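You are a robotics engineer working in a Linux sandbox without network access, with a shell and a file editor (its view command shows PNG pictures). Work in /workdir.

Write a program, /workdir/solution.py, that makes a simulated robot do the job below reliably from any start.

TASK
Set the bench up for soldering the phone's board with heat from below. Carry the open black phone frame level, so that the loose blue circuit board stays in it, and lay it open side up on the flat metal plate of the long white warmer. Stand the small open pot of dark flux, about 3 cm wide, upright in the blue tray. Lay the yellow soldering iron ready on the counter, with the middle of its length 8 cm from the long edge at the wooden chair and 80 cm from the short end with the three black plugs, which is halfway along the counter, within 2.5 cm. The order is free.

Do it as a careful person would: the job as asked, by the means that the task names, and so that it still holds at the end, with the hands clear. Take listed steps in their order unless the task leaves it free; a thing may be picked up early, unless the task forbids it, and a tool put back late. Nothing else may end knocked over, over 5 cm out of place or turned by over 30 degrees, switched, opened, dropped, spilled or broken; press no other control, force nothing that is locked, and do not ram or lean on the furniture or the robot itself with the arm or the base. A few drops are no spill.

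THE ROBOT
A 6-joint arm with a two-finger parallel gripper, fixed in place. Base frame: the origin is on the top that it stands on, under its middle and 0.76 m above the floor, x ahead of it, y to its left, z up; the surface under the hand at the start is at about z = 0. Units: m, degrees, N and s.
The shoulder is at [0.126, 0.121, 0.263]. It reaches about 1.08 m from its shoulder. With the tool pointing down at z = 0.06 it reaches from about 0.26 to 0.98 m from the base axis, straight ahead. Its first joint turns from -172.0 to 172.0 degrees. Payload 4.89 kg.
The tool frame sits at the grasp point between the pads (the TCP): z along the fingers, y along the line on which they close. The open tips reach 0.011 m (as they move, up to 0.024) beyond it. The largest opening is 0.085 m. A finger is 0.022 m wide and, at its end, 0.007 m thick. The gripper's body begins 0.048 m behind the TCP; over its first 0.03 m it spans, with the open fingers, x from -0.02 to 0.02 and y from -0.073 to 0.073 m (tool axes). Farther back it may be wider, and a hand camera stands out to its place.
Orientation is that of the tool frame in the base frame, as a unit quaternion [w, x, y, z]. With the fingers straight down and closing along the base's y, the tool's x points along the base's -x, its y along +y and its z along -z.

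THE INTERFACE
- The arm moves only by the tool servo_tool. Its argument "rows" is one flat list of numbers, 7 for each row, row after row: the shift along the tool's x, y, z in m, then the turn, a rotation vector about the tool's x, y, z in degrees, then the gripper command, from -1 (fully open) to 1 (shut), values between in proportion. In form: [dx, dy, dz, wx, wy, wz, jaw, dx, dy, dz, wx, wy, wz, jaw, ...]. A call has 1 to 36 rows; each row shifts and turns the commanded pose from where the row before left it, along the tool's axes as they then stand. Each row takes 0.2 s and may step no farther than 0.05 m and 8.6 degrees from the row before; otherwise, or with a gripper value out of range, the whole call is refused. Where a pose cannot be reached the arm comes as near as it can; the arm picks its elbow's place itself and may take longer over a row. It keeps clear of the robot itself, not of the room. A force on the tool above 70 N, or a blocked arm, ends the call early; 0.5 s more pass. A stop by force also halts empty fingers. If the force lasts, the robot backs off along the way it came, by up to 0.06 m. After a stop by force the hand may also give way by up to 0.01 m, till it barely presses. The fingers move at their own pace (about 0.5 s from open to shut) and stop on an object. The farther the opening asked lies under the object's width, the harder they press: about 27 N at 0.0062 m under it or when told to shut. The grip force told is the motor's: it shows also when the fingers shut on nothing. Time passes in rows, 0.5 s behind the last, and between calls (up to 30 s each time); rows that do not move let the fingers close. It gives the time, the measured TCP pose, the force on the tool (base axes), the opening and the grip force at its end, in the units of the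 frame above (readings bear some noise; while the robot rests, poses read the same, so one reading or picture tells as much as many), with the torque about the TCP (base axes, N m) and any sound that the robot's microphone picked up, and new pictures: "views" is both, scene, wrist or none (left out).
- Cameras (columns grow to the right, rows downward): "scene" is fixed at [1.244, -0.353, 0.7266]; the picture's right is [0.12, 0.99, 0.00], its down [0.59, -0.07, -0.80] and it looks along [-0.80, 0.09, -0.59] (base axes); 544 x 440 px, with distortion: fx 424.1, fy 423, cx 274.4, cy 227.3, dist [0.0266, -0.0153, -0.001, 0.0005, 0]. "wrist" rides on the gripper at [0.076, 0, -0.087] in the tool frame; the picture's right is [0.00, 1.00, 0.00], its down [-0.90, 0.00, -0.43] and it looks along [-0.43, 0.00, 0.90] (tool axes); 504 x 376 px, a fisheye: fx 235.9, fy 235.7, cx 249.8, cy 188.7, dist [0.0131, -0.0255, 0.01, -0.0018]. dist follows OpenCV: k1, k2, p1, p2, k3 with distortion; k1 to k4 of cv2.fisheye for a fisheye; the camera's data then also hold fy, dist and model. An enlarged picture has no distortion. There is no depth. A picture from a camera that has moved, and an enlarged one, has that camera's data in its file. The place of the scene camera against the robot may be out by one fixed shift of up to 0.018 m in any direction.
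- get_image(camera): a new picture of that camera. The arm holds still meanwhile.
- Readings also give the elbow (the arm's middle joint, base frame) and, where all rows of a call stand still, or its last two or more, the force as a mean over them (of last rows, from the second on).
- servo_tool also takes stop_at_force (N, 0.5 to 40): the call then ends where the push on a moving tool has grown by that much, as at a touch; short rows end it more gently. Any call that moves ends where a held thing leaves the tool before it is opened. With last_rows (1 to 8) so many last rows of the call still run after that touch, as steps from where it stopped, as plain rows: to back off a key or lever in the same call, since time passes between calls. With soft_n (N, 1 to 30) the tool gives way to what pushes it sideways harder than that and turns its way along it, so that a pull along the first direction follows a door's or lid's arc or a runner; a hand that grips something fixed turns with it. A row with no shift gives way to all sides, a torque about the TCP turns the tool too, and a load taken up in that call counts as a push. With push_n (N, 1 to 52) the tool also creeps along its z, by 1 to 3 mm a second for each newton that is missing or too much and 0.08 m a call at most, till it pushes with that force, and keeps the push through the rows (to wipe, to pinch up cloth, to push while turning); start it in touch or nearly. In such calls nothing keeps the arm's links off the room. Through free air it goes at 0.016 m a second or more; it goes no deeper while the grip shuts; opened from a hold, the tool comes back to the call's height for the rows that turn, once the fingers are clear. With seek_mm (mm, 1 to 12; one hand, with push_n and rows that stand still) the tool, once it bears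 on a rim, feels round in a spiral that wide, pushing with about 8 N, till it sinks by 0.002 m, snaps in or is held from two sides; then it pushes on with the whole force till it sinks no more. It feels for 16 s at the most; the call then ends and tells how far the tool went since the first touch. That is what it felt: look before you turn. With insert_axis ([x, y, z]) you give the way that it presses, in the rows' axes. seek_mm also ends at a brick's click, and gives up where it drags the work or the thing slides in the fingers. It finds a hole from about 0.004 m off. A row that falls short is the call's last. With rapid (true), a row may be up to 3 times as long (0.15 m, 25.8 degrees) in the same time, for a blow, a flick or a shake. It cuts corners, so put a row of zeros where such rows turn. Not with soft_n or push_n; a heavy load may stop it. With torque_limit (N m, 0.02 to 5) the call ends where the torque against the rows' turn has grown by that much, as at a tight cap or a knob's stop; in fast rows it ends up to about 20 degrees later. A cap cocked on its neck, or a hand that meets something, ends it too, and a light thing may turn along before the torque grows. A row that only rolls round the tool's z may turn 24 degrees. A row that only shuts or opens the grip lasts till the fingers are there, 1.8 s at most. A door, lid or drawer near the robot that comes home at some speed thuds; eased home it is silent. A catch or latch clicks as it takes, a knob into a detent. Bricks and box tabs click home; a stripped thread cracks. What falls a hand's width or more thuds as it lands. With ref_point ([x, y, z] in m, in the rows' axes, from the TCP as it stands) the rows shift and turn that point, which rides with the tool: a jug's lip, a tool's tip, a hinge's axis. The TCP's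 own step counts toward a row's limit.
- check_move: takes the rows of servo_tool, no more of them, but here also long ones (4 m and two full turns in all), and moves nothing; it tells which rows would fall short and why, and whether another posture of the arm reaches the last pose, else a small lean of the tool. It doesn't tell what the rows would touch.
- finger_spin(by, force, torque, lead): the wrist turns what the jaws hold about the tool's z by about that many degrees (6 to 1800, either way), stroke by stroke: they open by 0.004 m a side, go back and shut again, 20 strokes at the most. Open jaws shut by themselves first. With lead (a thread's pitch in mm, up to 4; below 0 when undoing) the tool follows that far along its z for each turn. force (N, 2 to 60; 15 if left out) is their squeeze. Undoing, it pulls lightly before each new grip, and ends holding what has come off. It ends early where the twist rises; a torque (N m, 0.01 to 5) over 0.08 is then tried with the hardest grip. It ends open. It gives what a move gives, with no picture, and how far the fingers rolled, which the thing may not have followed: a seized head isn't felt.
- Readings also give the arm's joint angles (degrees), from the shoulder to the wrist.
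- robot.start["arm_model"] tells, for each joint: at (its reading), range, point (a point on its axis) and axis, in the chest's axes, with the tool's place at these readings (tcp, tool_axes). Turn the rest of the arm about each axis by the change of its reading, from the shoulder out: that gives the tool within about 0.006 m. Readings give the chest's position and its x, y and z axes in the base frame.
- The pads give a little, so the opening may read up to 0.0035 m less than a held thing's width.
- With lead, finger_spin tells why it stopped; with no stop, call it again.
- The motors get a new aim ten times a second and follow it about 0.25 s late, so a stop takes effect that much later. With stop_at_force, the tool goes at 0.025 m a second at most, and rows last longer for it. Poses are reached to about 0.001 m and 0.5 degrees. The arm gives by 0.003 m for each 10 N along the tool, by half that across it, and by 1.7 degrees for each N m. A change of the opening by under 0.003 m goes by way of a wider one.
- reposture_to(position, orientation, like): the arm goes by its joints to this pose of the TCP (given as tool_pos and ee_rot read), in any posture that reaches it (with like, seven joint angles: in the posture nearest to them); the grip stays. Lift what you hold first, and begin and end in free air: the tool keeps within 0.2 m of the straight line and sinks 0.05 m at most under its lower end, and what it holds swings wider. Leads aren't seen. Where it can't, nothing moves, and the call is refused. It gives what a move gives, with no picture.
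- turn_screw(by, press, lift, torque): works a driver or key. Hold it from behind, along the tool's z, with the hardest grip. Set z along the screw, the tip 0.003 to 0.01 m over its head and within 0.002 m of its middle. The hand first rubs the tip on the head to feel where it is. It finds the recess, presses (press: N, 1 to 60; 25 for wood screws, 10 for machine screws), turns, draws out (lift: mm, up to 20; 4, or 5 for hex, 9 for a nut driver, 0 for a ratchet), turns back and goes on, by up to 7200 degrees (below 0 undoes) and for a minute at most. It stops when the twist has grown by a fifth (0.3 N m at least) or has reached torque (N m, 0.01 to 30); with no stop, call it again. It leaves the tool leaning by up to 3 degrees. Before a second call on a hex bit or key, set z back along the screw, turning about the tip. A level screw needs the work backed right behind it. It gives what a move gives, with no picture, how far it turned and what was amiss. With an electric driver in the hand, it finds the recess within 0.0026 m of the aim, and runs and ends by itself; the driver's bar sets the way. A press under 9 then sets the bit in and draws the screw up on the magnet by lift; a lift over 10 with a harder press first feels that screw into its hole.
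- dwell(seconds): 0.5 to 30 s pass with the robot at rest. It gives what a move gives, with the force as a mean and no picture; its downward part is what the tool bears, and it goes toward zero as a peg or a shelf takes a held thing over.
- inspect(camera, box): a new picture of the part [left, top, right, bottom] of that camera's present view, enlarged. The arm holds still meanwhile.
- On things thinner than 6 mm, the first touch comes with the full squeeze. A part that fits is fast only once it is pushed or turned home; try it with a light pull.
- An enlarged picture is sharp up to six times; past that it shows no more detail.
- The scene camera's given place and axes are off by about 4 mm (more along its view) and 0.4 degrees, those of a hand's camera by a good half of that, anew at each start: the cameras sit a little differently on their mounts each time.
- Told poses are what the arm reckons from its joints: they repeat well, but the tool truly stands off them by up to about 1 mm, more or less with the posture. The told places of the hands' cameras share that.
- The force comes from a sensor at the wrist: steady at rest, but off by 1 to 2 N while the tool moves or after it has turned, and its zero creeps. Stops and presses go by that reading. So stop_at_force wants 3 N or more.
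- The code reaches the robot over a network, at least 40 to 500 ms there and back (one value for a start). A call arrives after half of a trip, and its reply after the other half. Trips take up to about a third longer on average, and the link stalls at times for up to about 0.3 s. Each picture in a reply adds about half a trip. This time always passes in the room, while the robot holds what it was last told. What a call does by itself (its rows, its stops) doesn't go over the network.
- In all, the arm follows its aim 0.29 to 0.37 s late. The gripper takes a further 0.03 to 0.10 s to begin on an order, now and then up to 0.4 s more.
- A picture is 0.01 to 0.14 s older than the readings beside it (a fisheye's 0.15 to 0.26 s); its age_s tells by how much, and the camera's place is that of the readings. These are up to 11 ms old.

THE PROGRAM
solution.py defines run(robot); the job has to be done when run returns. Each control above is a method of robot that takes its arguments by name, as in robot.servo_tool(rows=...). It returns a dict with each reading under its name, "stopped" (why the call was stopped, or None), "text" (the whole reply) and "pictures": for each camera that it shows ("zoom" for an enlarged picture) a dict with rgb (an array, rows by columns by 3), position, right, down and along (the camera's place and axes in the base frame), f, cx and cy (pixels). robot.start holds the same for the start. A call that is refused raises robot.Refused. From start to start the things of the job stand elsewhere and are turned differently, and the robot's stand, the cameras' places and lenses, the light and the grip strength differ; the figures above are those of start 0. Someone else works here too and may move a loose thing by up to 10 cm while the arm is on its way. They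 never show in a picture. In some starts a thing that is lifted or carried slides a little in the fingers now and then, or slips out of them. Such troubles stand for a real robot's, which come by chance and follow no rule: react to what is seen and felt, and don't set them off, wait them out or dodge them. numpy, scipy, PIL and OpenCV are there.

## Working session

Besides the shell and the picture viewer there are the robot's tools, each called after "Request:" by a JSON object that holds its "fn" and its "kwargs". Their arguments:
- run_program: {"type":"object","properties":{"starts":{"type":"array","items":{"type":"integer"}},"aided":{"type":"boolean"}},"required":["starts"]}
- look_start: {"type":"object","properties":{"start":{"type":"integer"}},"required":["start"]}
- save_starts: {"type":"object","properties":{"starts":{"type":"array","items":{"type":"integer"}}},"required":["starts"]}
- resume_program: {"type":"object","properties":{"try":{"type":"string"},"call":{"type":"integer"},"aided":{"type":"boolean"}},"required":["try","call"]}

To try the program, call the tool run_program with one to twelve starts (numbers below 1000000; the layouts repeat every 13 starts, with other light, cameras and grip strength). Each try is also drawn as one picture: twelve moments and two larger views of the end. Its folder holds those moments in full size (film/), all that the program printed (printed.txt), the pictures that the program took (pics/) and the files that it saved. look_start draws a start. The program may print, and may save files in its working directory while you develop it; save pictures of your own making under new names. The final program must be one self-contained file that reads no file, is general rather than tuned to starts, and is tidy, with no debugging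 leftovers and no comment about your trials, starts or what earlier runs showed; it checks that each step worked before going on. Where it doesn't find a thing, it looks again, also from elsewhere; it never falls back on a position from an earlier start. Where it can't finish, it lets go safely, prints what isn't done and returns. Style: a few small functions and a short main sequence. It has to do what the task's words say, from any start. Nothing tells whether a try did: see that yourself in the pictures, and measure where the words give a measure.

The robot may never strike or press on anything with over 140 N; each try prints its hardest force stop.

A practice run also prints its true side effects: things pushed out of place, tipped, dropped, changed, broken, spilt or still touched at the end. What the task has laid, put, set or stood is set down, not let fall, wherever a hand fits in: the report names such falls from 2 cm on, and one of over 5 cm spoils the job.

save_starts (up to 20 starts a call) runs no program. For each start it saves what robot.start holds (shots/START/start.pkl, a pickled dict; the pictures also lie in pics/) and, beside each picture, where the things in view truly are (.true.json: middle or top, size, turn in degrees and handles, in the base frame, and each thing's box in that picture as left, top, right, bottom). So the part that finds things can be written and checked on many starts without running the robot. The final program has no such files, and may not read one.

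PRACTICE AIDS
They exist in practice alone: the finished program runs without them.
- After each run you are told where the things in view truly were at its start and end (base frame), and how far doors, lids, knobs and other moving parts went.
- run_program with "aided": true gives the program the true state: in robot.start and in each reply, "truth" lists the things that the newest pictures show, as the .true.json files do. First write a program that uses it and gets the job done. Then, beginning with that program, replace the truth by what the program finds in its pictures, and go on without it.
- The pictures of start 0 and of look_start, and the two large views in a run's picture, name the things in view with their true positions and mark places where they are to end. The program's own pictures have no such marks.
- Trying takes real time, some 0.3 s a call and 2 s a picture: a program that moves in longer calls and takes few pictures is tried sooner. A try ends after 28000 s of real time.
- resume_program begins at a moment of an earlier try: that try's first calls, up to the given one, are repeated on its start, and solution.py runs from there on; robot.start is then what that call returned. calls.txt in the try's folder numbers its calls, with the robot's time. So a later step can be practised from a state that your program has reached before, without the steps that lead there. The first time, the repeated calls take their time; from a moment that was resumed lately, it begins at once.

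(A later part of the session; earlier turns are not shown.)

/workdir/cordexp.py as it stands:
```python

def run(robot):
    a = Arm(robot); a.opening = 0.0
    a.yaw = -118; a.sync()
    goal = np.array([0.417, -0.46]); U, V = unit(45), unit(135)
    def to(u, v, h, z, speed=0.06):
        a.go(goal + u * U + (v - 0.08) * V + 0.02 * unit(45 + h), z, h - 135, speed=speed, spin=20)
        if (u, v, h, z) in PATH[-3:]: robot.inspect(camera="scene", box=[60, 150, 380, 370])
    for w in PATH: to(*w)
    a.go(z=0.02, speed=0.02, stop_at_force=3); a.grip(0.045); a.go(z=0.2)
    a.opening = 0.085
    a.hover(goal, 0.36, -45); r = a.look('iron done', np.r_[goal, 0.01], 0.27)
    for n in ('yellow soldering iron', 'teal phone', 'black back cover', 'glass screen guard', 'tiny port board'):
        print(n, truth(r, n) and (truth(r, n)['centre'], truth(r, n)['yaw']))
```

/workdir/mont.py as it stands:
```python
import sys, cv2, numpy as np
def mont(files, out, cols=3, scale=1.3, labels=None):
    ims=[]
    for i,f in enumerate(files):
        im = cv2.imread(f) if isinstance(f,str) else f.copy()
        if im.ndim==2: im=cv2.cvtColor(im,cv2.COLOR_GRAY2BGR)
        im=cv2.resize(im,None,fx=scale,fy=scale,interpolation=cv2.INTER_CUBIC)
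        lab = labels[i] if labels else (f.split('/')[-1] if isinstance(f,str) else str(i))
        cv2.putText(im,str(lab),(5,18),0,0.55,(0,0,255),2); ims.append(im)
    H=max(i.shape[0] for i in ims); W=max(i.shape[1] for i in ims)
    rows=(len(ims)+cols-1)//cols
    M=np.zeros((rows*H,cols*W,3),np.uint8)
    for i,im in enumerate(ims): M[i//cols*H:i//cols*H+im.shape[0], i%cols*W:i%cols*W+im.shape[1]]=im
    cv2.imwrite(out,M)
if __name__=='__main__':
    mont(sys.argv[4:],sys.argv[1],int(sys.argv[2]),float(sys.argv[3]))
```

Request:
{"fn": "resume_program", "kwargs": {"try": "009_start0", "call": 96, "aided": true}}

```text
start 0: the program ran to its end; ended at 155 s after 15 calls; force stops 0; side effects: none; picture: runs/015_start0/film.png
truly, at the start (base frame, m): phone frame middle [0.368, -0.488, 0.003], turned 43.0 degrees; warming plate top [0.683, 0.064, 0.066], turned 45.0 degrees; small flux pot middle [0.192, -0.75, 0.024], turned -86.0 degrees; blue parts tray top [0.745, -0.135, 0.003], turned 145.0 degrees; yellow soldering iron middle [0.365, -0.366, 0.011], turned -104.0 degrees; repair counter top [0.304, -0.488, 0.0], turned 45.0 degrees; warmer key middle [0.612, -0.043, 0.056], slid to -0.0 (shut 0.0, open 0.002); white wipes box middle [0.516, -0.089, 0.009], turned 23.0 degrees; steel pry rod middle [0.564, -0.132, 0.003], turned 27.0 degrees; white wall charger middle [0.5, -0.179, 0.011], turned 30.0 degrees; striped tape roll middle [0.455, -0.132, 0.009], turned 45.0 degrees; bath start key middle [0.427, 0.058, 0.072], slid to -0.0 (shut 0.0, open 0.002); battery charger middle [0.439, -0.036, 0.012], turned 45.0 degrees; bath lid middle [0.488, 0.149, 0.103], turned to -0.0 degrees (shut 0.0, open 100.0); screen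 warmer middle [0.66, 0.04, 0.033], turned 45.0 degrees; black back cover middle [0.493, -0.251, 0.003], turned 7.0 degrees
truly, at the end (base frame, m): phone frame middle [0.684, 0.063, 0.069], turned 45.0 degrees; warming plate top [0.683, 0.064, 0.066], turned 45.0 degrees; small flux pot middle [0.745, -0.135, 0.028], turned -82.0 degrees; blue parts tray top [0.745, -0.135, 0.003], turned 145.0 degrees; yellow soldering iron middle [0.42, -0.457, 0.011], turned -97.0 degrees; repair counter top [0.304, -0.488, 0.0], turned 45.0 degrees; tiny port board middle [0.313, -0.474, 0.001], turned 45.0 degrees; teal phone middle [0.593, -0.373, 0.004], turned 35.0 degrees; burnt brown sponge middle [0.24, -0.439, 0.01]; black speaker module middle [0.245, -0.483, 0.002], turned 58.0 degrees; brass wool middle [0.21, -0.409, 0.025], turned 47.0 degrees; metal shield plate middle [0.51, -0.267, 0.005], turned 14.0 degrees; green charging board middle [0.22, -0.484, 0.001], turned 77.0 degrees; silver precision screwdriver middle [0.29, -0.304, 0.005], turned 63.0 degrees; grey iron stand middle [0.198, -0.401, 0.039], turned 47.0 degrees; glass screen guard middle [0.497, -0.256, 0.001], turned -16.0 degrees
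truly, parts that move: warmer key slides from 0 (shut) to 2 (open) mm: -0 at the start, -0 to -0 on the way, -0 at the end; bath start key slides from 0 (shut) to 2 (open) mm: -0 at the start, -0 to -0 on the way, -0 at the end; bath lid turns from 0 (shut) to 100 (open) degrees: -0 at the start, -0 to -0 on the way, -0 at the end; tweezer leg turns from 0 (shut) to 3 (open) degrees: -0 at the start, -0 to -0 on the way, -0 at the end; phone side key slides from 0 (shut) to 1 (open) mm: -0 at the start, -0 to -0 on the way, -0 at the end
   stop: stopped in row 3: the force on the tool changed by as much as was asked; the commanded pos [0.4234, -0.441, 0.0255]
yellow soldering iron ([0.42, -0.457, 0.011], -97.0)
teal phone ([0.593, -0.373, 0.004], 35.0)
black back cover None
glass screen guard None
tiny port board ([0.313, -0.474, 0.001], 45.0)
```

```bash
cd /workdir; (cat lib1.py; echo "PATH = [(0.03, 0.18, 25, 0.15), (0.04, 0.09, 25, 0.15), (0.03, 0.09, 25, 0.09), (0.0, 0.115, 25, 0.028), (0, 0.08, 25, 0.028)]"; cat cordexp.py) > solution.py
```

```text
(no output)
```

Request:
{"fn": "resume_program", "kwargs": {"try": "009_start0", "call": 96, "aided": true}}

```text
start 0: the program ran to its end; ended at 156 s after 15 calls; force stops 0; side effects: none; picture: runs/016_start0/film.png
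truly, at the start (base frame, m): phone frame middle [0.368, -0.488, 0.003], turned 43.0 degrees; warming plate top [0.683, 0.064, 0.066], turned 45.0 degrees; small flux pot middle [0.192, -0.75, 0.024], turned -86.0 degrees; blue parts tray top [0.745, -0.135, 0.003], turned 145.0 degrees; yellow soldering iron middle [0.365, -0.366, 0.011], turned -104.0 degrees; repair counter top [0.304, -0.488, 0.0], turned 45.0 degrees; warmer key middle [0.612, -0.043, 0.056], slid to -0.0 (shut 0.0, open 0.002); white wipes box middle [0.516, -0.089, 0.009], turned 23.0 degrees; steel pry rod middle [0.564, -0.132, 0.003], turned 27.0 degrees; white wall charger middle [0.5, -0.179, 0.011], turned 30.0 degrees; striped tape roll middle [0.455, -0.132, 0.009], turned 45.0 degrees; bath start key middle [0.427, 0.058, 0.072], slid to -0.0 (shut 0.0, open 0.002); battery charger middle [0.439, -0.036, 0.012], turned 45.0 degrees; bath lid middle [0.488, 0.149, 0.103], turned to -0.0 degrees (shut 0.0, open 100.0); screen warmer middle [0.66, 0.04, 0.033], turned 45.0 degrees; black back cover middle [0.493, -0.251, 0.003], turned 7.0 degrees
truly, at the end (base frame, m): phone frame middle [0.684, 0.063, 0.069], turned 45.0 degrees; warming plate top [0.683, 0.064, 0.066], turned 45.0 degrees; small flux pot middle [0.745, -0.135, 0.028], turned -82.0 degrees; blue parts tray top [0.745, -0.135, 0.003], turned 145.0 degrees; yellow soldering iron middle [0.417, -0.459, 0.011], turned -111.0 degrees; repair counter top [0.304, -0.488, 0.0], turned 45.0 degrees; tiny port board middle [0.313, -0.474, 0.001], turned 45.0 degrees; teal phone middle [0.593, -0.373, 0.004], turned 35.0 degrees; burnt brown sponge middle [0.24, -0.439, 0.01]; black speaker module middle [0.245, -0.483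, 0.002], turned 58.0 degrees; brass wool middle [0.21, -0.409, 0.025], turned 47.0 degrees; green charging board middle [0.22, -0.484, 0.001], turned 77.0 degrees; metal shield plate middle [0.513, -0.264, 0.005], turned 8.0 degrees; silver precision screwdriver middle [0.29, -0.304, 0.005], turned 63.0 degrees; grey iron stand middle [0.198, -0.401, 0.039], turned 47.0 degrees; glass screen guard middle [0.497, -0.256, 0.001], turned -16.0 degrees
truly, parts that move: warmer key slides from 0 (shut) to 2 (open) mm: -0 at the start, -0 to -0 on the way, -0 at the end; bath start key slides from 0 (shut) to 2 (open) mm: -0 at the start, -0 to -0 on the way, -0 at the end; bath lid turns from 0 (shut) to 100 (open) degrees: -0 at the start, -0 to -0 on the way, -0 at the end; tweezer leg turns from 0 (shut) to 3 (open) degrees: -0 at the start, -0 to -0 on the way, -0 at the end; phone side key slides from 0 (shut) to 1 (open) mm: -0 at the start, -0 to -0 on the way, -0 at the end
   stop: stopped in row 3: the force on the tool changed by as much as was asked; the commanded pos [0.4233, -0.4412, 0.0256]
yellow soldering iron ([0.417, -0.459, 0.011], -111.0)
teal phone ([0.593, -0.373, 0.004], 35.0)
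black back cover None
glass screen guard None
tiny port board ([0.313, -0.474, 0.001], 45.0)
```

```bash
cd /workdir; python3 mont.py tmp/a.png 4 0.8 $(for d in $(ls -d runs/* | tail -2); do ls $d/pics/*zoom.png | tail -4; done)
```

```text
(no output)
```

View /workdir/tmp/a.png

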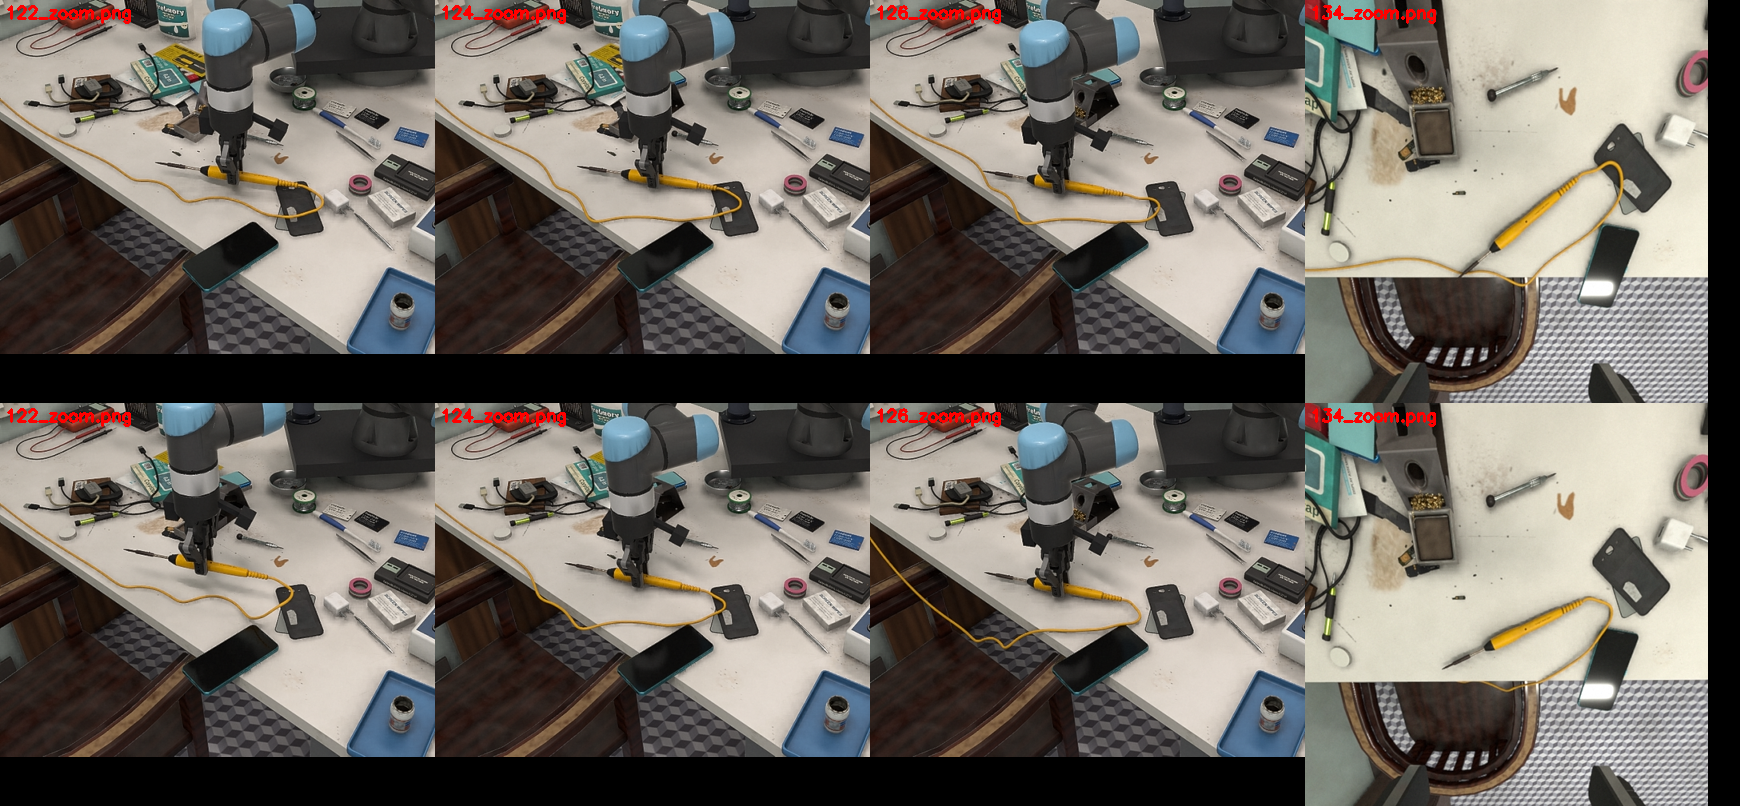

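```bash
cd /workdir && ls && cat lib1.py && cat aided1.py && cat showshots.py mont.py
```

```text
aided1.py
cordexp.py
lib0.py
lib1.py
mont.py
pics
runs
shots
showshots.py
solution.py
start0
tmp
import numpy as np, cv2, pickle
from scipy.spatial.transform import Rotation

UP = np.array([0.0, 0.0, 1.0])
def unit(deg): return np.array([np.cos(np.radians(deg)), np.sin(np.radians(deg))])
def heading(v): return np.degrees(np.arctan2(v[1], v[0]))
def wrap(a, p=360): return (a + p / 2) % p - p / 2
def pointing_down(yaw): return Rotation.from_euler('yz', [180, yaw], degrees=True)
def truth(r, name):
    for t in r.get('truth', []):
        if t['name'] == name: return t

def project(pic, pts):
    c = (pts - pic['position']) @ np.array([pic['right'], pic['down'], pic['along']]).T
    r = np.maximum(np.hypot(c[..., 0], c[..., 1]), 1e-9)
    if pic.get('model') == 'fisheye':
        t = np.arctan2(r, c[..., 2])
        k = t * (1 + sum(d * t ** (2 * i + 2) for i, d in enumerate(pic['dist']))) / r
    else:
        k = 1 / np.maximum(c[..., 2], 1e-6)
    return np.stack([pic['cx'] + pic['f'] * k * c[..., 0], pic['cy'] + pic.get('fy', pic['f']) * k * c[..., 1]], -1)

class Arm:
    def __init__(s, robot):
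        s.robot = robot; s.last = robot.start; s.opening = 0.085; s.yaw = 0.0; s.shots = []
        s.sync()
    def sync(s):
        s.pos = np.array(s.last['tool_pos'], float)
        s.rot = Rotation.from_quat(np.roll(s.last['ee_rot'], -1))
        s.yaw += wrap(heading(-s.rot.apply([1, 0, 0])) - s.yaw)
    def send(s, rows, **kw):
        jaw = float(np.clip(1 - 2 * s.opening / 0.085, -1, 1))
        s.last = s.robot.servo_tool(rows=[float(v) for row in rows for v in (*row, jaw)], **kw)
        return s.last
    def go(s, xy=None, z=None, yaw=None, speed=0.22, spin=40, **kw):
        goal = np.array([*(s.pos[:2] if xy is None else xy[:2]), s.pos[2] if z is None else z])
        yaw = s.yaw if yaw is None else yaw
        s.sync()
        n = int(max(1, np.ceil(np.linalg.norm(goal - s.pos) / (0.2 * speed)), np.ceil(abs(yaw - s.yaw) / (0.2 * spin))))
        rows, rot = [], s.rot
        for k in range(1, n + 1):
            nxt = pointing_down(s.yaw + (yaw - s.yaw) * k / n)
            rows.append([*rot.inv().apply((goal - s.pos) / n), *(rot.inv() * nxt).as_rotvec(degrees=True)])
            rot = nxt
        s.pos, s.rot, s.yaw = goal, rot, yaw
        for k in range(0, n, 36):
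            if s.send(rows[k:k + 36], **kw)['stopped']:
                print('   stop:', s.last['stopped'][:90], s.last['tool_pos']); s.sync()
                if 'stop_at_force' not in kw: raise RuntimeError('stopped')
                return False
        e = np.array(s.last['tool_pos']) - goal
        if np.linalg.norm(e) > 0.003: print('   err', e.round(4), goal.round(3))
        if np.linalg.norm(e) > 0.012: raise RuntimeError(s.last['text'])
        return True
    def grip(s, w):
        s.opening = w
        s.send([[0] * 6] * 3)
        return s.last['width']
    def look(s, tag, centre, radius):
        pic = s.robot.get_image(camera='wrist')
        cam = pic['pictures']['wrist']
        ring = np.array([[*(centre[:2] + radius * unit(a)), centre[2]] for a in range(0, 360, 15)])
        px = project(cam, ring)
        box = [*np.clip(px.min(0), 0, [503, 375]), *np.clip(px.max(0), 0, [503, 375])]
        z = s.robot.inspect(camera='wrist', box=[int(v) for v in box])
        s.shots.append(dict(tag=tag, wrist=cam, zoom=z['pictures']['zoom'], truth=z.get('truth'), truth_w=pic.get('truth'), centre=centre, radius=radius, last={k: v for k, v in s.last.items() if k not in ('pictures', 'truth')}))
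        return pic
    def hover(s, xy, z, yaw, back=0.045):
        safe = max(z, 0.16)
        if s.pos[2] < safe - 0.005: s.go(z=safe)
        s.go(xy[:2] + back * unit(yaw), safe, yaw)
        if z < safe: s.go(z=z)

def state(tag, a):
    r = a.last; out = []
    for n in ('small flux pot', 'blue parts tray', 'yellow soldering iron', 'phone frame', 'blue circuit board'):
        t = truth(r, n)
        if t: out.append(f"{n.split()[-1]} {t.get('centre', t.get('top'))} {t['yaw']:.0f}/{t.get('tilt', '')}")
    print(f"{tag} t{r['time']} w{r['width']} F{r['contact_force']} | " + '; '.join(out))

def pose(r, name):
    t = truth(r, name); return np.array(t.get('centre', t.get('top'))), t['yaw']

def run(robot):
    a = Arm(robot)
    try: job(a)
    finally: pickle.dump(a.shots, open('shots.pkl', 'wb'))

def job(a):
    state('start', a)
    a.go(z=0.5); a.go([0.5, -0.35], 0.55, -45)
    r = a.look('all', np.array([0.42, -0.27, 0]), 0.4)
    c, _ = pose(r, 'repair counter'); goal = c[:2] + np.array([0.113, 0.028])
    p, _ = pose(r, 'warming plate')
    a.hover(p[:2] + np.array([0.10, -0.06]), 0.30, -45); r = a.look('corner', p + np.array([0.22, -0.03, -0.066]), 0.2)
    t, _ = pose(r, 'blue parts tray')
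    a.hover(t, 0.22, -45); r = a.look('tray', t, 0.15); state('tray', a)
    a.hover(p, 0.28, -45); r = a.look('plate', p - np.array([0.025, 0.025, 0]), 0.15)
    # pot
    c, _ = pose(r, 'small flux pot'); yaw = -45
    a.hover(c, 0.2, yaw); r = a.look('pot', c, 0.14); state('pot far', a)
    c, _ = pose(r, 'small flux pot')
    a.opening = 0.06
    a.hover(c, 0.09, yaw, 0); r = a.look('pot near', c, 0.06); state('pot near', a)
    c, _ = pose(r, 'small flux pot')
    a.go(c); a.go(z=0.037, speed=0.06); a.grip(0); state('grip', a)
    a.go(z=0.075, speed=0.05); state('lift', a)
    a.look('pot held', a.pos, 0.05)
    t, _ = pose(a.last, 'blue parts tray')
    a.go(t, speed=0.15); state('carried', a)
    r = a.look('tray held', t, 0.12); t, _ = pose(r, 'blue parts tray')
    a.go(t); a.go(z=0.03, speed=0.02, stop_at_force=3); a.grip(0.06); a.go(z=0.2); state('put', a)
    a.opening = 0.085
    a.hover(t, 0.2, yaw); a.look('pot done', t, 0.12)
    # park
    def move_iron(to, turn):
        c, h = pose(a.last, 'yellow soldering iron')
        a.opening = 0.085
        a.hover(c, 0.28, -45); r = a.look('iron', c, 0.2); state('iron far', a)
        c, h = pose(r, 'yellow soldering iron')
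        g = c[:2] - 0.02 * unit(h)
        a.opening = 0.045
        a.hover(g, 0.07, h, 0); r = a.look('iron near', c, 0.1); state('iron near', a)
        c, h = pose(r, 'yellow soldering iron'); g = c[:2] - 0.02 * unit(h)
        a.go(g, yaw=h); a.go(z=0.026, speed=0.05); a.grip(0); state('grip', a)
        a.go(z=0.056, speed=0.05); state('lift', a)
        a.look('iron held', c, 0.1)
        to = to(c)
        a.go(to - 0.02 * unit(turn), yaw=turn, speed=0.06, spin=20); state('moved', a)
        a.go(z=0.02, speed=0.02, stop_at_force=3); a.grip(0.045); a.go(z=0.2); state('put', a)
        a.opening = 0.085
        a.hover(to, 0.28, -45); a.look('iron done', np.r_[to, 0.01], 0.25)
    move_iron(lambda c: c[:2] + 0.02 * unit(135), -120)
    # frame
    c, h = pose(a.last, 'phone frame')
    a.hover(c, 0.17, -45); r = a.look('frame', c, 0.12); state('frame far', a)
    c, h = pose(r, 'phone frame')
    off = lambda h: -0.027 * unit(h) - 0.038 * unit(h + 90)
    a.opening = 0.018
    a.hover(c[:2] + off(h), 0.07, h - 180, 0); r = a.look('frame near', c, 0.09); state('frame near', a)
    c, h = pose(r, 'phone frame')
    a.go(c[:2] + off(h), yaw=h - 180); a.go(z=0.035, speed=0.05); a.go(z=0.02, speed=0.005, stop_at_force=4)
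    a.grip(0.012); a.grip(0); state('grip', a)
    a.go(z=0.035, speed=0.01); a.go(z=0.06, speed=0.04); state('lift', a)
    a.look('frame held', np.r_[c[:2], 0.035], 0.09)
    p, ph = pose(a.last, 'warming plate')
    a.go(p[:2] + off(ph) - 0.32 * unit(ph), yaw=ph - 180, speed=0.1); state('half', a)
    a.go(z=0.105, speed=0.06)
    a.go(p[:2] + off(ph), speed=0.1); state('over', a)
    a.go(z=0.085, speed=0.01, stop_at_force=3); state('down', a); a.grip(0.014); a.go(z=0.12, speed=0.04); state('put', a)
    a.go(z=0.28); a.opening = 0.085
    a.hover(p, 0.28, -45); a.look('frame done', p, 0.15)
    move_iron(lambda c: goal, -120)
    a.robot.dwell(seconds=5); state('end', a)
    a.robot.get_image(camera='scene')
import sys, pickle, cv2
from mont import mont
d = sys.argv[1]; tags = sys.argv[2].split(',') if len(sys.argv) > 2 else None
S = [s for s in pickle.load(open(d + '/shots.pkl', 'rb')) if not tags or s['tag'] in tags]
mont([s['zoom']['rgb'][..., ::-1].copy() for s in S], 'tmp/a.png', int(sys.argv[3]) if len(sys.argv) > 3 else 4, float(sys.argv[4]) if len(sys.argv) > 4 else 0.9, [s['tag'] for s in S])
import sys, cv2, numpy as np
def mont(files, out, cols=3, scale=1.3, labels=None):
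    ims=[]
    for i,f in enumerate(files):
        im = cv2.imread(f) if isinstance(f,str) else f.copy()
        if im.ndim==2: im=cv2.cvtColor(im,cv2.COLOR_GRAY2BGR)
        im=cv2.resize(im,None,fx=scale,fy=scale,interpolation=cv2.INTER_CUBIC)
        lab = labels[i] if labels else (f.split('/')[-1] if isinstance(f,str) else str(i))
        cv2.putText(im,str(lab),(5,18),0,0.55,(0,0,255),2); ims.append(im)
    H=max(i.shape[0] for i in ims); W=max(i.shape[1] for i in ims)
    rows=(len(ims)+cols-1)//cols
    M=np.zeros((rows*H,cols*W,3),np.uint8)
    for i,im in enumerate(ims): M[i//cols*H:i//cols*H+im.shape[0], i%cols*W:i%cols*W+im.shape[1]]=im
    cv2.imwrite(out,M)
if __name__=='__main__':
    mont(sys.argv[4:],sys.argv[1],int(sys.argv[2]),float(sys.argv[3]))
```

View /workdir/start0/pics/000_scene.png

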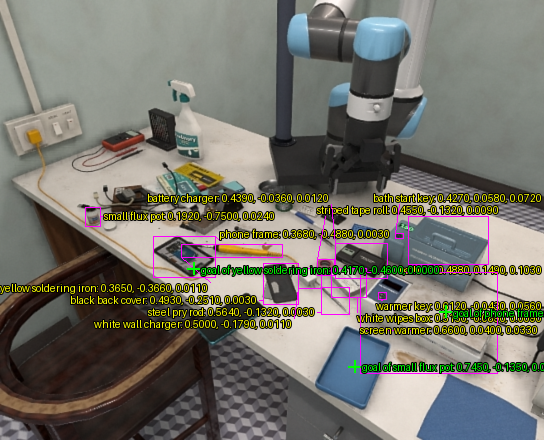

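```bash
cd /workdir && cat cordexp.py; head -3 <(grep PATH solution.py); ls runs; cat runs/016*/printed.txt; cat runs/012*/printed.txt; cat runs/009_start0/printed.txt
```

```text
def run(robot):
    a = Arm(robot); a.opening = 0.0
    a.yaw = -118; a.sync()
    goal = np.array([0.417, -0.46]); U, V = unit(45), unit(135)
    def to(u, v, h, z, speed=0.06):
        a.go(goal + u * U + (v - 0.08) * V + 0.02 * unit(45 + h), z, h - 135, speed=speed, spin=20)
        if (u, v, h, z) in PATH[-3:]: robot.inspect(camera="scene", box=[60, 150, 380, 370])
    for w in PATH: to(*w)
    a.go(z=0.02, speed=0.02, stop_at_force=3); a.grip(0.045); a.go(z=0.2)
    a.opening = 0.085
    a.hover(goal, 0.36, -45); r = a.look('iron done', np.r_[goal, 0.01], 0.27)
    for n in ('yellow soldering iron', 'teal phone', 'black back cover', 'glass screen guard', 'tiny port board'):
        print(n, truth(r, n) and (truth(r, n)['centre'], truth(r, n)['yaw']))
PATH = [(0.03, 0.18, 25, 0.15), (0.04, 0.09, 25, 0.15), (0.03, 0.09, 25, 0.09), (0.0, 0.115, 25, 0.028), (0, 0.08, 25, 0.028)]
        if (u, v, h, z) in PATH[-3:]: robot.inspect(camera="scene", box=[60, 150, 380, 370])
    for w in PATH: to(*w)
002_start0
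003_start0
004_start0
005_start0
006_start0
007_start0
008_start0
009_start0
010_start0
011_start0
012_start0
013_start0
014_start0
015_start0
016_start0
   stop: stopped in row 3: the force on the tool changed by as much as was asked; the commanded pos [0.4233, -0.4412, 0.0256]
yellow soldering iron ([0.417, -0.459, 0.011], -111.0)
teal phone ([0.593, -0.373, 0.004], 35.0)
black back cover None
glass screen guard None
tiny port board ([0.313, -0.474, 0.001], 45.0)
   stop: stopped in row 7: the force on the tool changed by as much as was asked; the commanded pos [0.4239, -0.4417, 0.0255]
yellow soldering iron ([0.418, -0.46, 0.011], -110.0)
teal phone ([0.593, -0.373, 0.004], 35.0)
black back cover None
glass screen guard ([0.497, -0.256, 0.001], -16.0)
tiny port board None
start t0.0 w0.0852 F[0.0, 0.0, 0.0] | pot [0.192, -0.75, 0.024] -86/0; tray [0.745, -0.135, 0.003] 145/; iron [0.365, -0.366, 0.011] -104/2; frame [0.368, -0.488, 0.003] 43/0
   err [-0.0006 -0.0008 -0.0039] [ 0.815 -0.028  0.3  ]
tray t10.0 w0.0852 F[0.8, -1.9, -1.7] | pot [0.192, -0.75, 0.024] -86/0; tray [0.745, -0.135, 0.003] 145/; iron [0.365, -0.366, 0.011] -104/2; frame [0.368, -0.488, 0.003] 43/0
pot far t21.3 w0.0852 F[1.0, -2.1, -1.4] | pot [0.192, -0.75, 0.024] -86/0; tray [0.745, -0.135, 0.003] 145/; iron [0.365, -0.366, 0.011] -104/2; frame [0.368, -0.488, 0.003] 43/0
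pot near t24.5 w0.06 F[0.6, -2.2, -1.4] | pot [0.192, -0.75, 0.024] -86/0; tray [0.745, -0.135, 0.003] 145/; iron [0.365, -0.366, 0.011] -104/2; frame [0.368, -0.488, 0.003] 43/0
grip t29.7 w0.0304 F[1.0, -2.0, -1.2] | pot [0.192, -0.75, 0.024] -86/0; tray [0.745, -0.135, 0.003] 145/; iron [0.365, -0.366, 0.011] -104/2; frame [0.368, -0.488, 0.003] 43/0
lift t31.3 w0.0304 F[0.8, -2.5, -2.4] | pot [0.192, -0.75, 0.062] -86/1; tray [0.745, -0.135, 0.003] 145/; iron [0.365, -0.366, 0.011] -104/2; frame [0.368, -0.488, 0.003] 43/0
carried t38.4 w0.03 F[0.7, -2.8, -1.4] | pot [0.744, -0.134, 0.061] -83/1; tray [0.745, -0.135, 0.003] 145/; iron [0.365, -0.366, 0.011] -104/2; frame [0.368, -0.488, 0.003] 43/0
   stop: stopped in row 11: the force on the tool changed by as much as was asked; the commanded po [0.7448, -0.1349, 0.0409]
put t46.3 w0.06 F[0.0, 0.1, -0.5] | pot [0.745, -0.135, 0.028] -82/0; tray [0.745, -0.135, 0.003] 145/; iron [0.365, -0.366, 0.011] -104/2; frame [0.368, -0.488, 0.003] 43/0
iron far t53.0 w0.0848 F[-0.3, 0.3, -0.6] | pot [0.745, -0.135, 0.028] -82/0; tray [0.745, -0.135, 0.003] 145/; iron [0.365, -0.366, 0.011] -104/2; frame [0.368, -0.488, 0.003] 43/0; board [0.353, -0.493, 0.004] 41/0
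iron near t57.5 w0.0449 F[0.8, -1.1, -2.1] | pot [0.745, -0.135, 0.028] -82/0; tray [0.745, -0.135, 0.003] 145/; iron [0.365, -0.366, 0.011] -104/2; frame [0.368, -0.488, 0.003] 43/0; board [0.353, -0.493, 0.004] 41/0
grip t62.7 w0.0216 F[0.1, -1.8, -2.0] | pot [0.745, -0.135, 0.028] -82/0; tray [0.745, -0.135, 0.003] 145/; iron [0.365, -0.366, 0.011] -103/3; frame [0.368, -0.488, 0.003] 43/0; board [0.353, -0.493, 0.004] 41/0
lift t64.1 w0.0208 F[0.5, -2.0, -2.4] | pot [0.745, -0.135, 0.028] -82/0; tray [0.745, -0.135, 0.003] 145/; iron [0.364, -0.368, 0.041] -104/3; frame [0.368, -0.488, 0.003] 43/0; board [0.353, -0.493, 0.004] 41/0
moved t66.4 w0.0208 F[1.1, -2.0, -3.2] | pot [0.745, -0.135, 0.028] -82/0; tray [0.745, -0.135, 0.003] 145/; iron [0.35, -0.355, 0.041] -119/3; frame [0.368, -0.488, 0.003] 43/0; board [0.353, -0.493, 0.004] 41/0
   stop: stopped in row 10: the force on the tool changed by as much as was asked; the commanded po [0.3617, -0.3346, 0.0264]
put t72.5 w0.0451 F[-0.6, -0.4, -0.4] | pot [0.745, -0.135, 0.028] -82/0; tray [0.745, -0.135, 0.003] 145/; iron [0.351, -0.354, 0.011] -117/2; frame [0.368, -0.488, 0.003] 43/0; board [0.353, -0.493, 0.004] 41/0
frame far t79.0 w0.0852 F[-1.3, 2.6, 2.2] | pot [0.745, -0.135, 0.028] -82/0; tray [0.745, -0.135, 0.003] 145/; iron [0.351, -0.354, 0.011] -117/2; frame [0.368, -0.488, 0.003] 43/0; board [0.353, -0.493, 0.004] 41/0
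frame near t84.3 w0.018 F[-0.7, -0.8, 0.2] | pot [0.745, -0.135, 0.028] -82/0; tray [0.745, -0.135, 0.003] 145/; iron [0.351, -0.354, 0.011] -117/2; frame [0.368, -0.488, 0.003] 43/0; board [0.353, -0.493, 0.004] 41/0
   stop: stopped in row 12: the force on the tool changed by as much as was asked; the commanded po [0.3738, -0.5342, 0.0266]
grip t94.0 w0.0076 F[0.2, 0.5, 0.2] | pot [0.745, -0.135, 0.028] -82/0; tray [0.745, -0.135, 0.003] 145/; iron [0.351, -0.354, 0.011] -117/2; frame [0.368, -0.488, 0.003] 44/0; board [0.353, -0.493, 0.004] 40/0
lift t97.5 w0.0076 F[0.7, 0.4, -1.2] | pot [0.745, -0.135, 0.028] -82/0; tray [0.745, -0.135, 0.003] 145/; iron [0.351, -0.354, 0.011] -117/2; frame [0.369, -0.488, 0.037] 43/0; board [0.354, -0.493, 0.037] 40/0
half t102.4 w0.0076 F[0.7, 0.0, -1.0] | pot [0.745, -0.135, 0.028] -82/0; tray [0.745, -0.135, 0.003] 145/; iron [0.351, -0.354, 0.011] -117/2; frame [0.457, -0.163, 0.036] 46/0; board [0.442, -0.168, 0.037] 42/0
over t108.3 w0.0079 F[0.5, -0.2, -1.1] | pot [0.745, -0.135, 0.028] -82/0; tray [0.745, -0.135, 0.003] 145/; iron [0.351, -0.354, 0.011] -117/2; frame [0.684, 0.062, 0.077] 46/5; board [0.669, 0.057, 0.077] 42/5
   stop: stopped in row 9: the force on the tool changed by as much as was asked; the commanded pos [0.6909, 0.017, 0.0934]
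down t110.8 w0.0076 F[0.3, -0.3, 2.0] | pot [0.745, -0.135, 0.028] -82/0; tray [0.745, -0.135, 0.003] 145/; iron [0.351, -0.354, 0.011] -117/2; frame [0.684, 0.063, 0.069] 45/0; board [0.669, 0.058, 0.07] 42/0
put t114.2 w0.0139 F[0.1, 0.1, -0.6] | pot [0.745, -0.135, 0.028] -82/0; tray [0.745, -0.135, 0.003] 145/; iron [0.351, -0.354, 0.011] -117/2; frame [0.684, 0.063, 0.069] 45/0; board [0.669, 0.058, 0.07] 42/0
iron far t123.3 w0.0852 F[-0.2, 3.5, 2.8] | pot [0.745, -0.135, 0.028] -82/0; tray [0.745, -0.135, 0.003] 145/; iron [0.351, -0.354, 0.011] -117/2; frame [0.684, 0.063, 0.069] 45/0
iron near t128.1 w0.0451 F[0.1, 0.9, 0.7] | pot [0.745, -0.135, 0.028] -82/0; tray [0.745, -0.135, 0.003] 145/; iron [0.351, -0.354, 0.011] -117/2; frame [0.684, 0.063, 0.069] 45/0
grip t133.2 w0.0216 F[0.1, 1.3, 0.3] | pot [0.745, -0.135, 0.028] -82/0; tray [0.745, -0.135, 0.003] 145/; iron [0.351, -0.353, 0.011] -118/2; frame [0.684, 0.063, 0.069] 45/0
lift t134.8 w0.0216 F[0.6, 0.4, -0.7] | pot [0.745, -0.135, 0.028] -82/0; tray [0.745, -0.135, 0.003] 145/; iron [0.352, -0.353, 0.042] -118/2; frame [0.684, 0.063, 0.069] 45/0
moved t138.5 w0.0216 F[0.3, 0.4, -0.6] | pot [0.745, -0.135, 0.028] -82/0; tray [0.745, -0.135, 0.003] 145/; iron [0.418, -0.459, 0.042] -120/2; frame [0.684, 0.063, 0.069] 45/0
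   stop: stopped in row 10: the force on the tool changed by as much as was asked; the commanded po [0.4273, -0.4426, 0.0256]
put t144.7 w0.0456 F[0.0, -0.2, -0.2] | pot [0.745, -0.135, 0.028] -82/0; tray [0.745, -0.135, 0.003] 145/; iron [0.414, -0.46, 0.011] -146/1; frame [0.684, 0.063, 0.069] 45/0
end t148.8 w0.0852 F[0.0, 2.4, 2.0] | pot [0.745, -0.135, 0.028] -82/0; tray [0.745, -0.135, 0.003] 145/; iron [0.414, -0.46, 0.011] -146/1; frame [0.684, 0.063, 0.069] 45/0
```

```bash
cd /workdir && python showshots.py runs/009_start0 "all,corner,tray,plate,pot,pot near,pot held,tray held,iron,iron near,iron done,frame,frame near,frame held,frame done" 4 0.8
```

```text
(no output)
```

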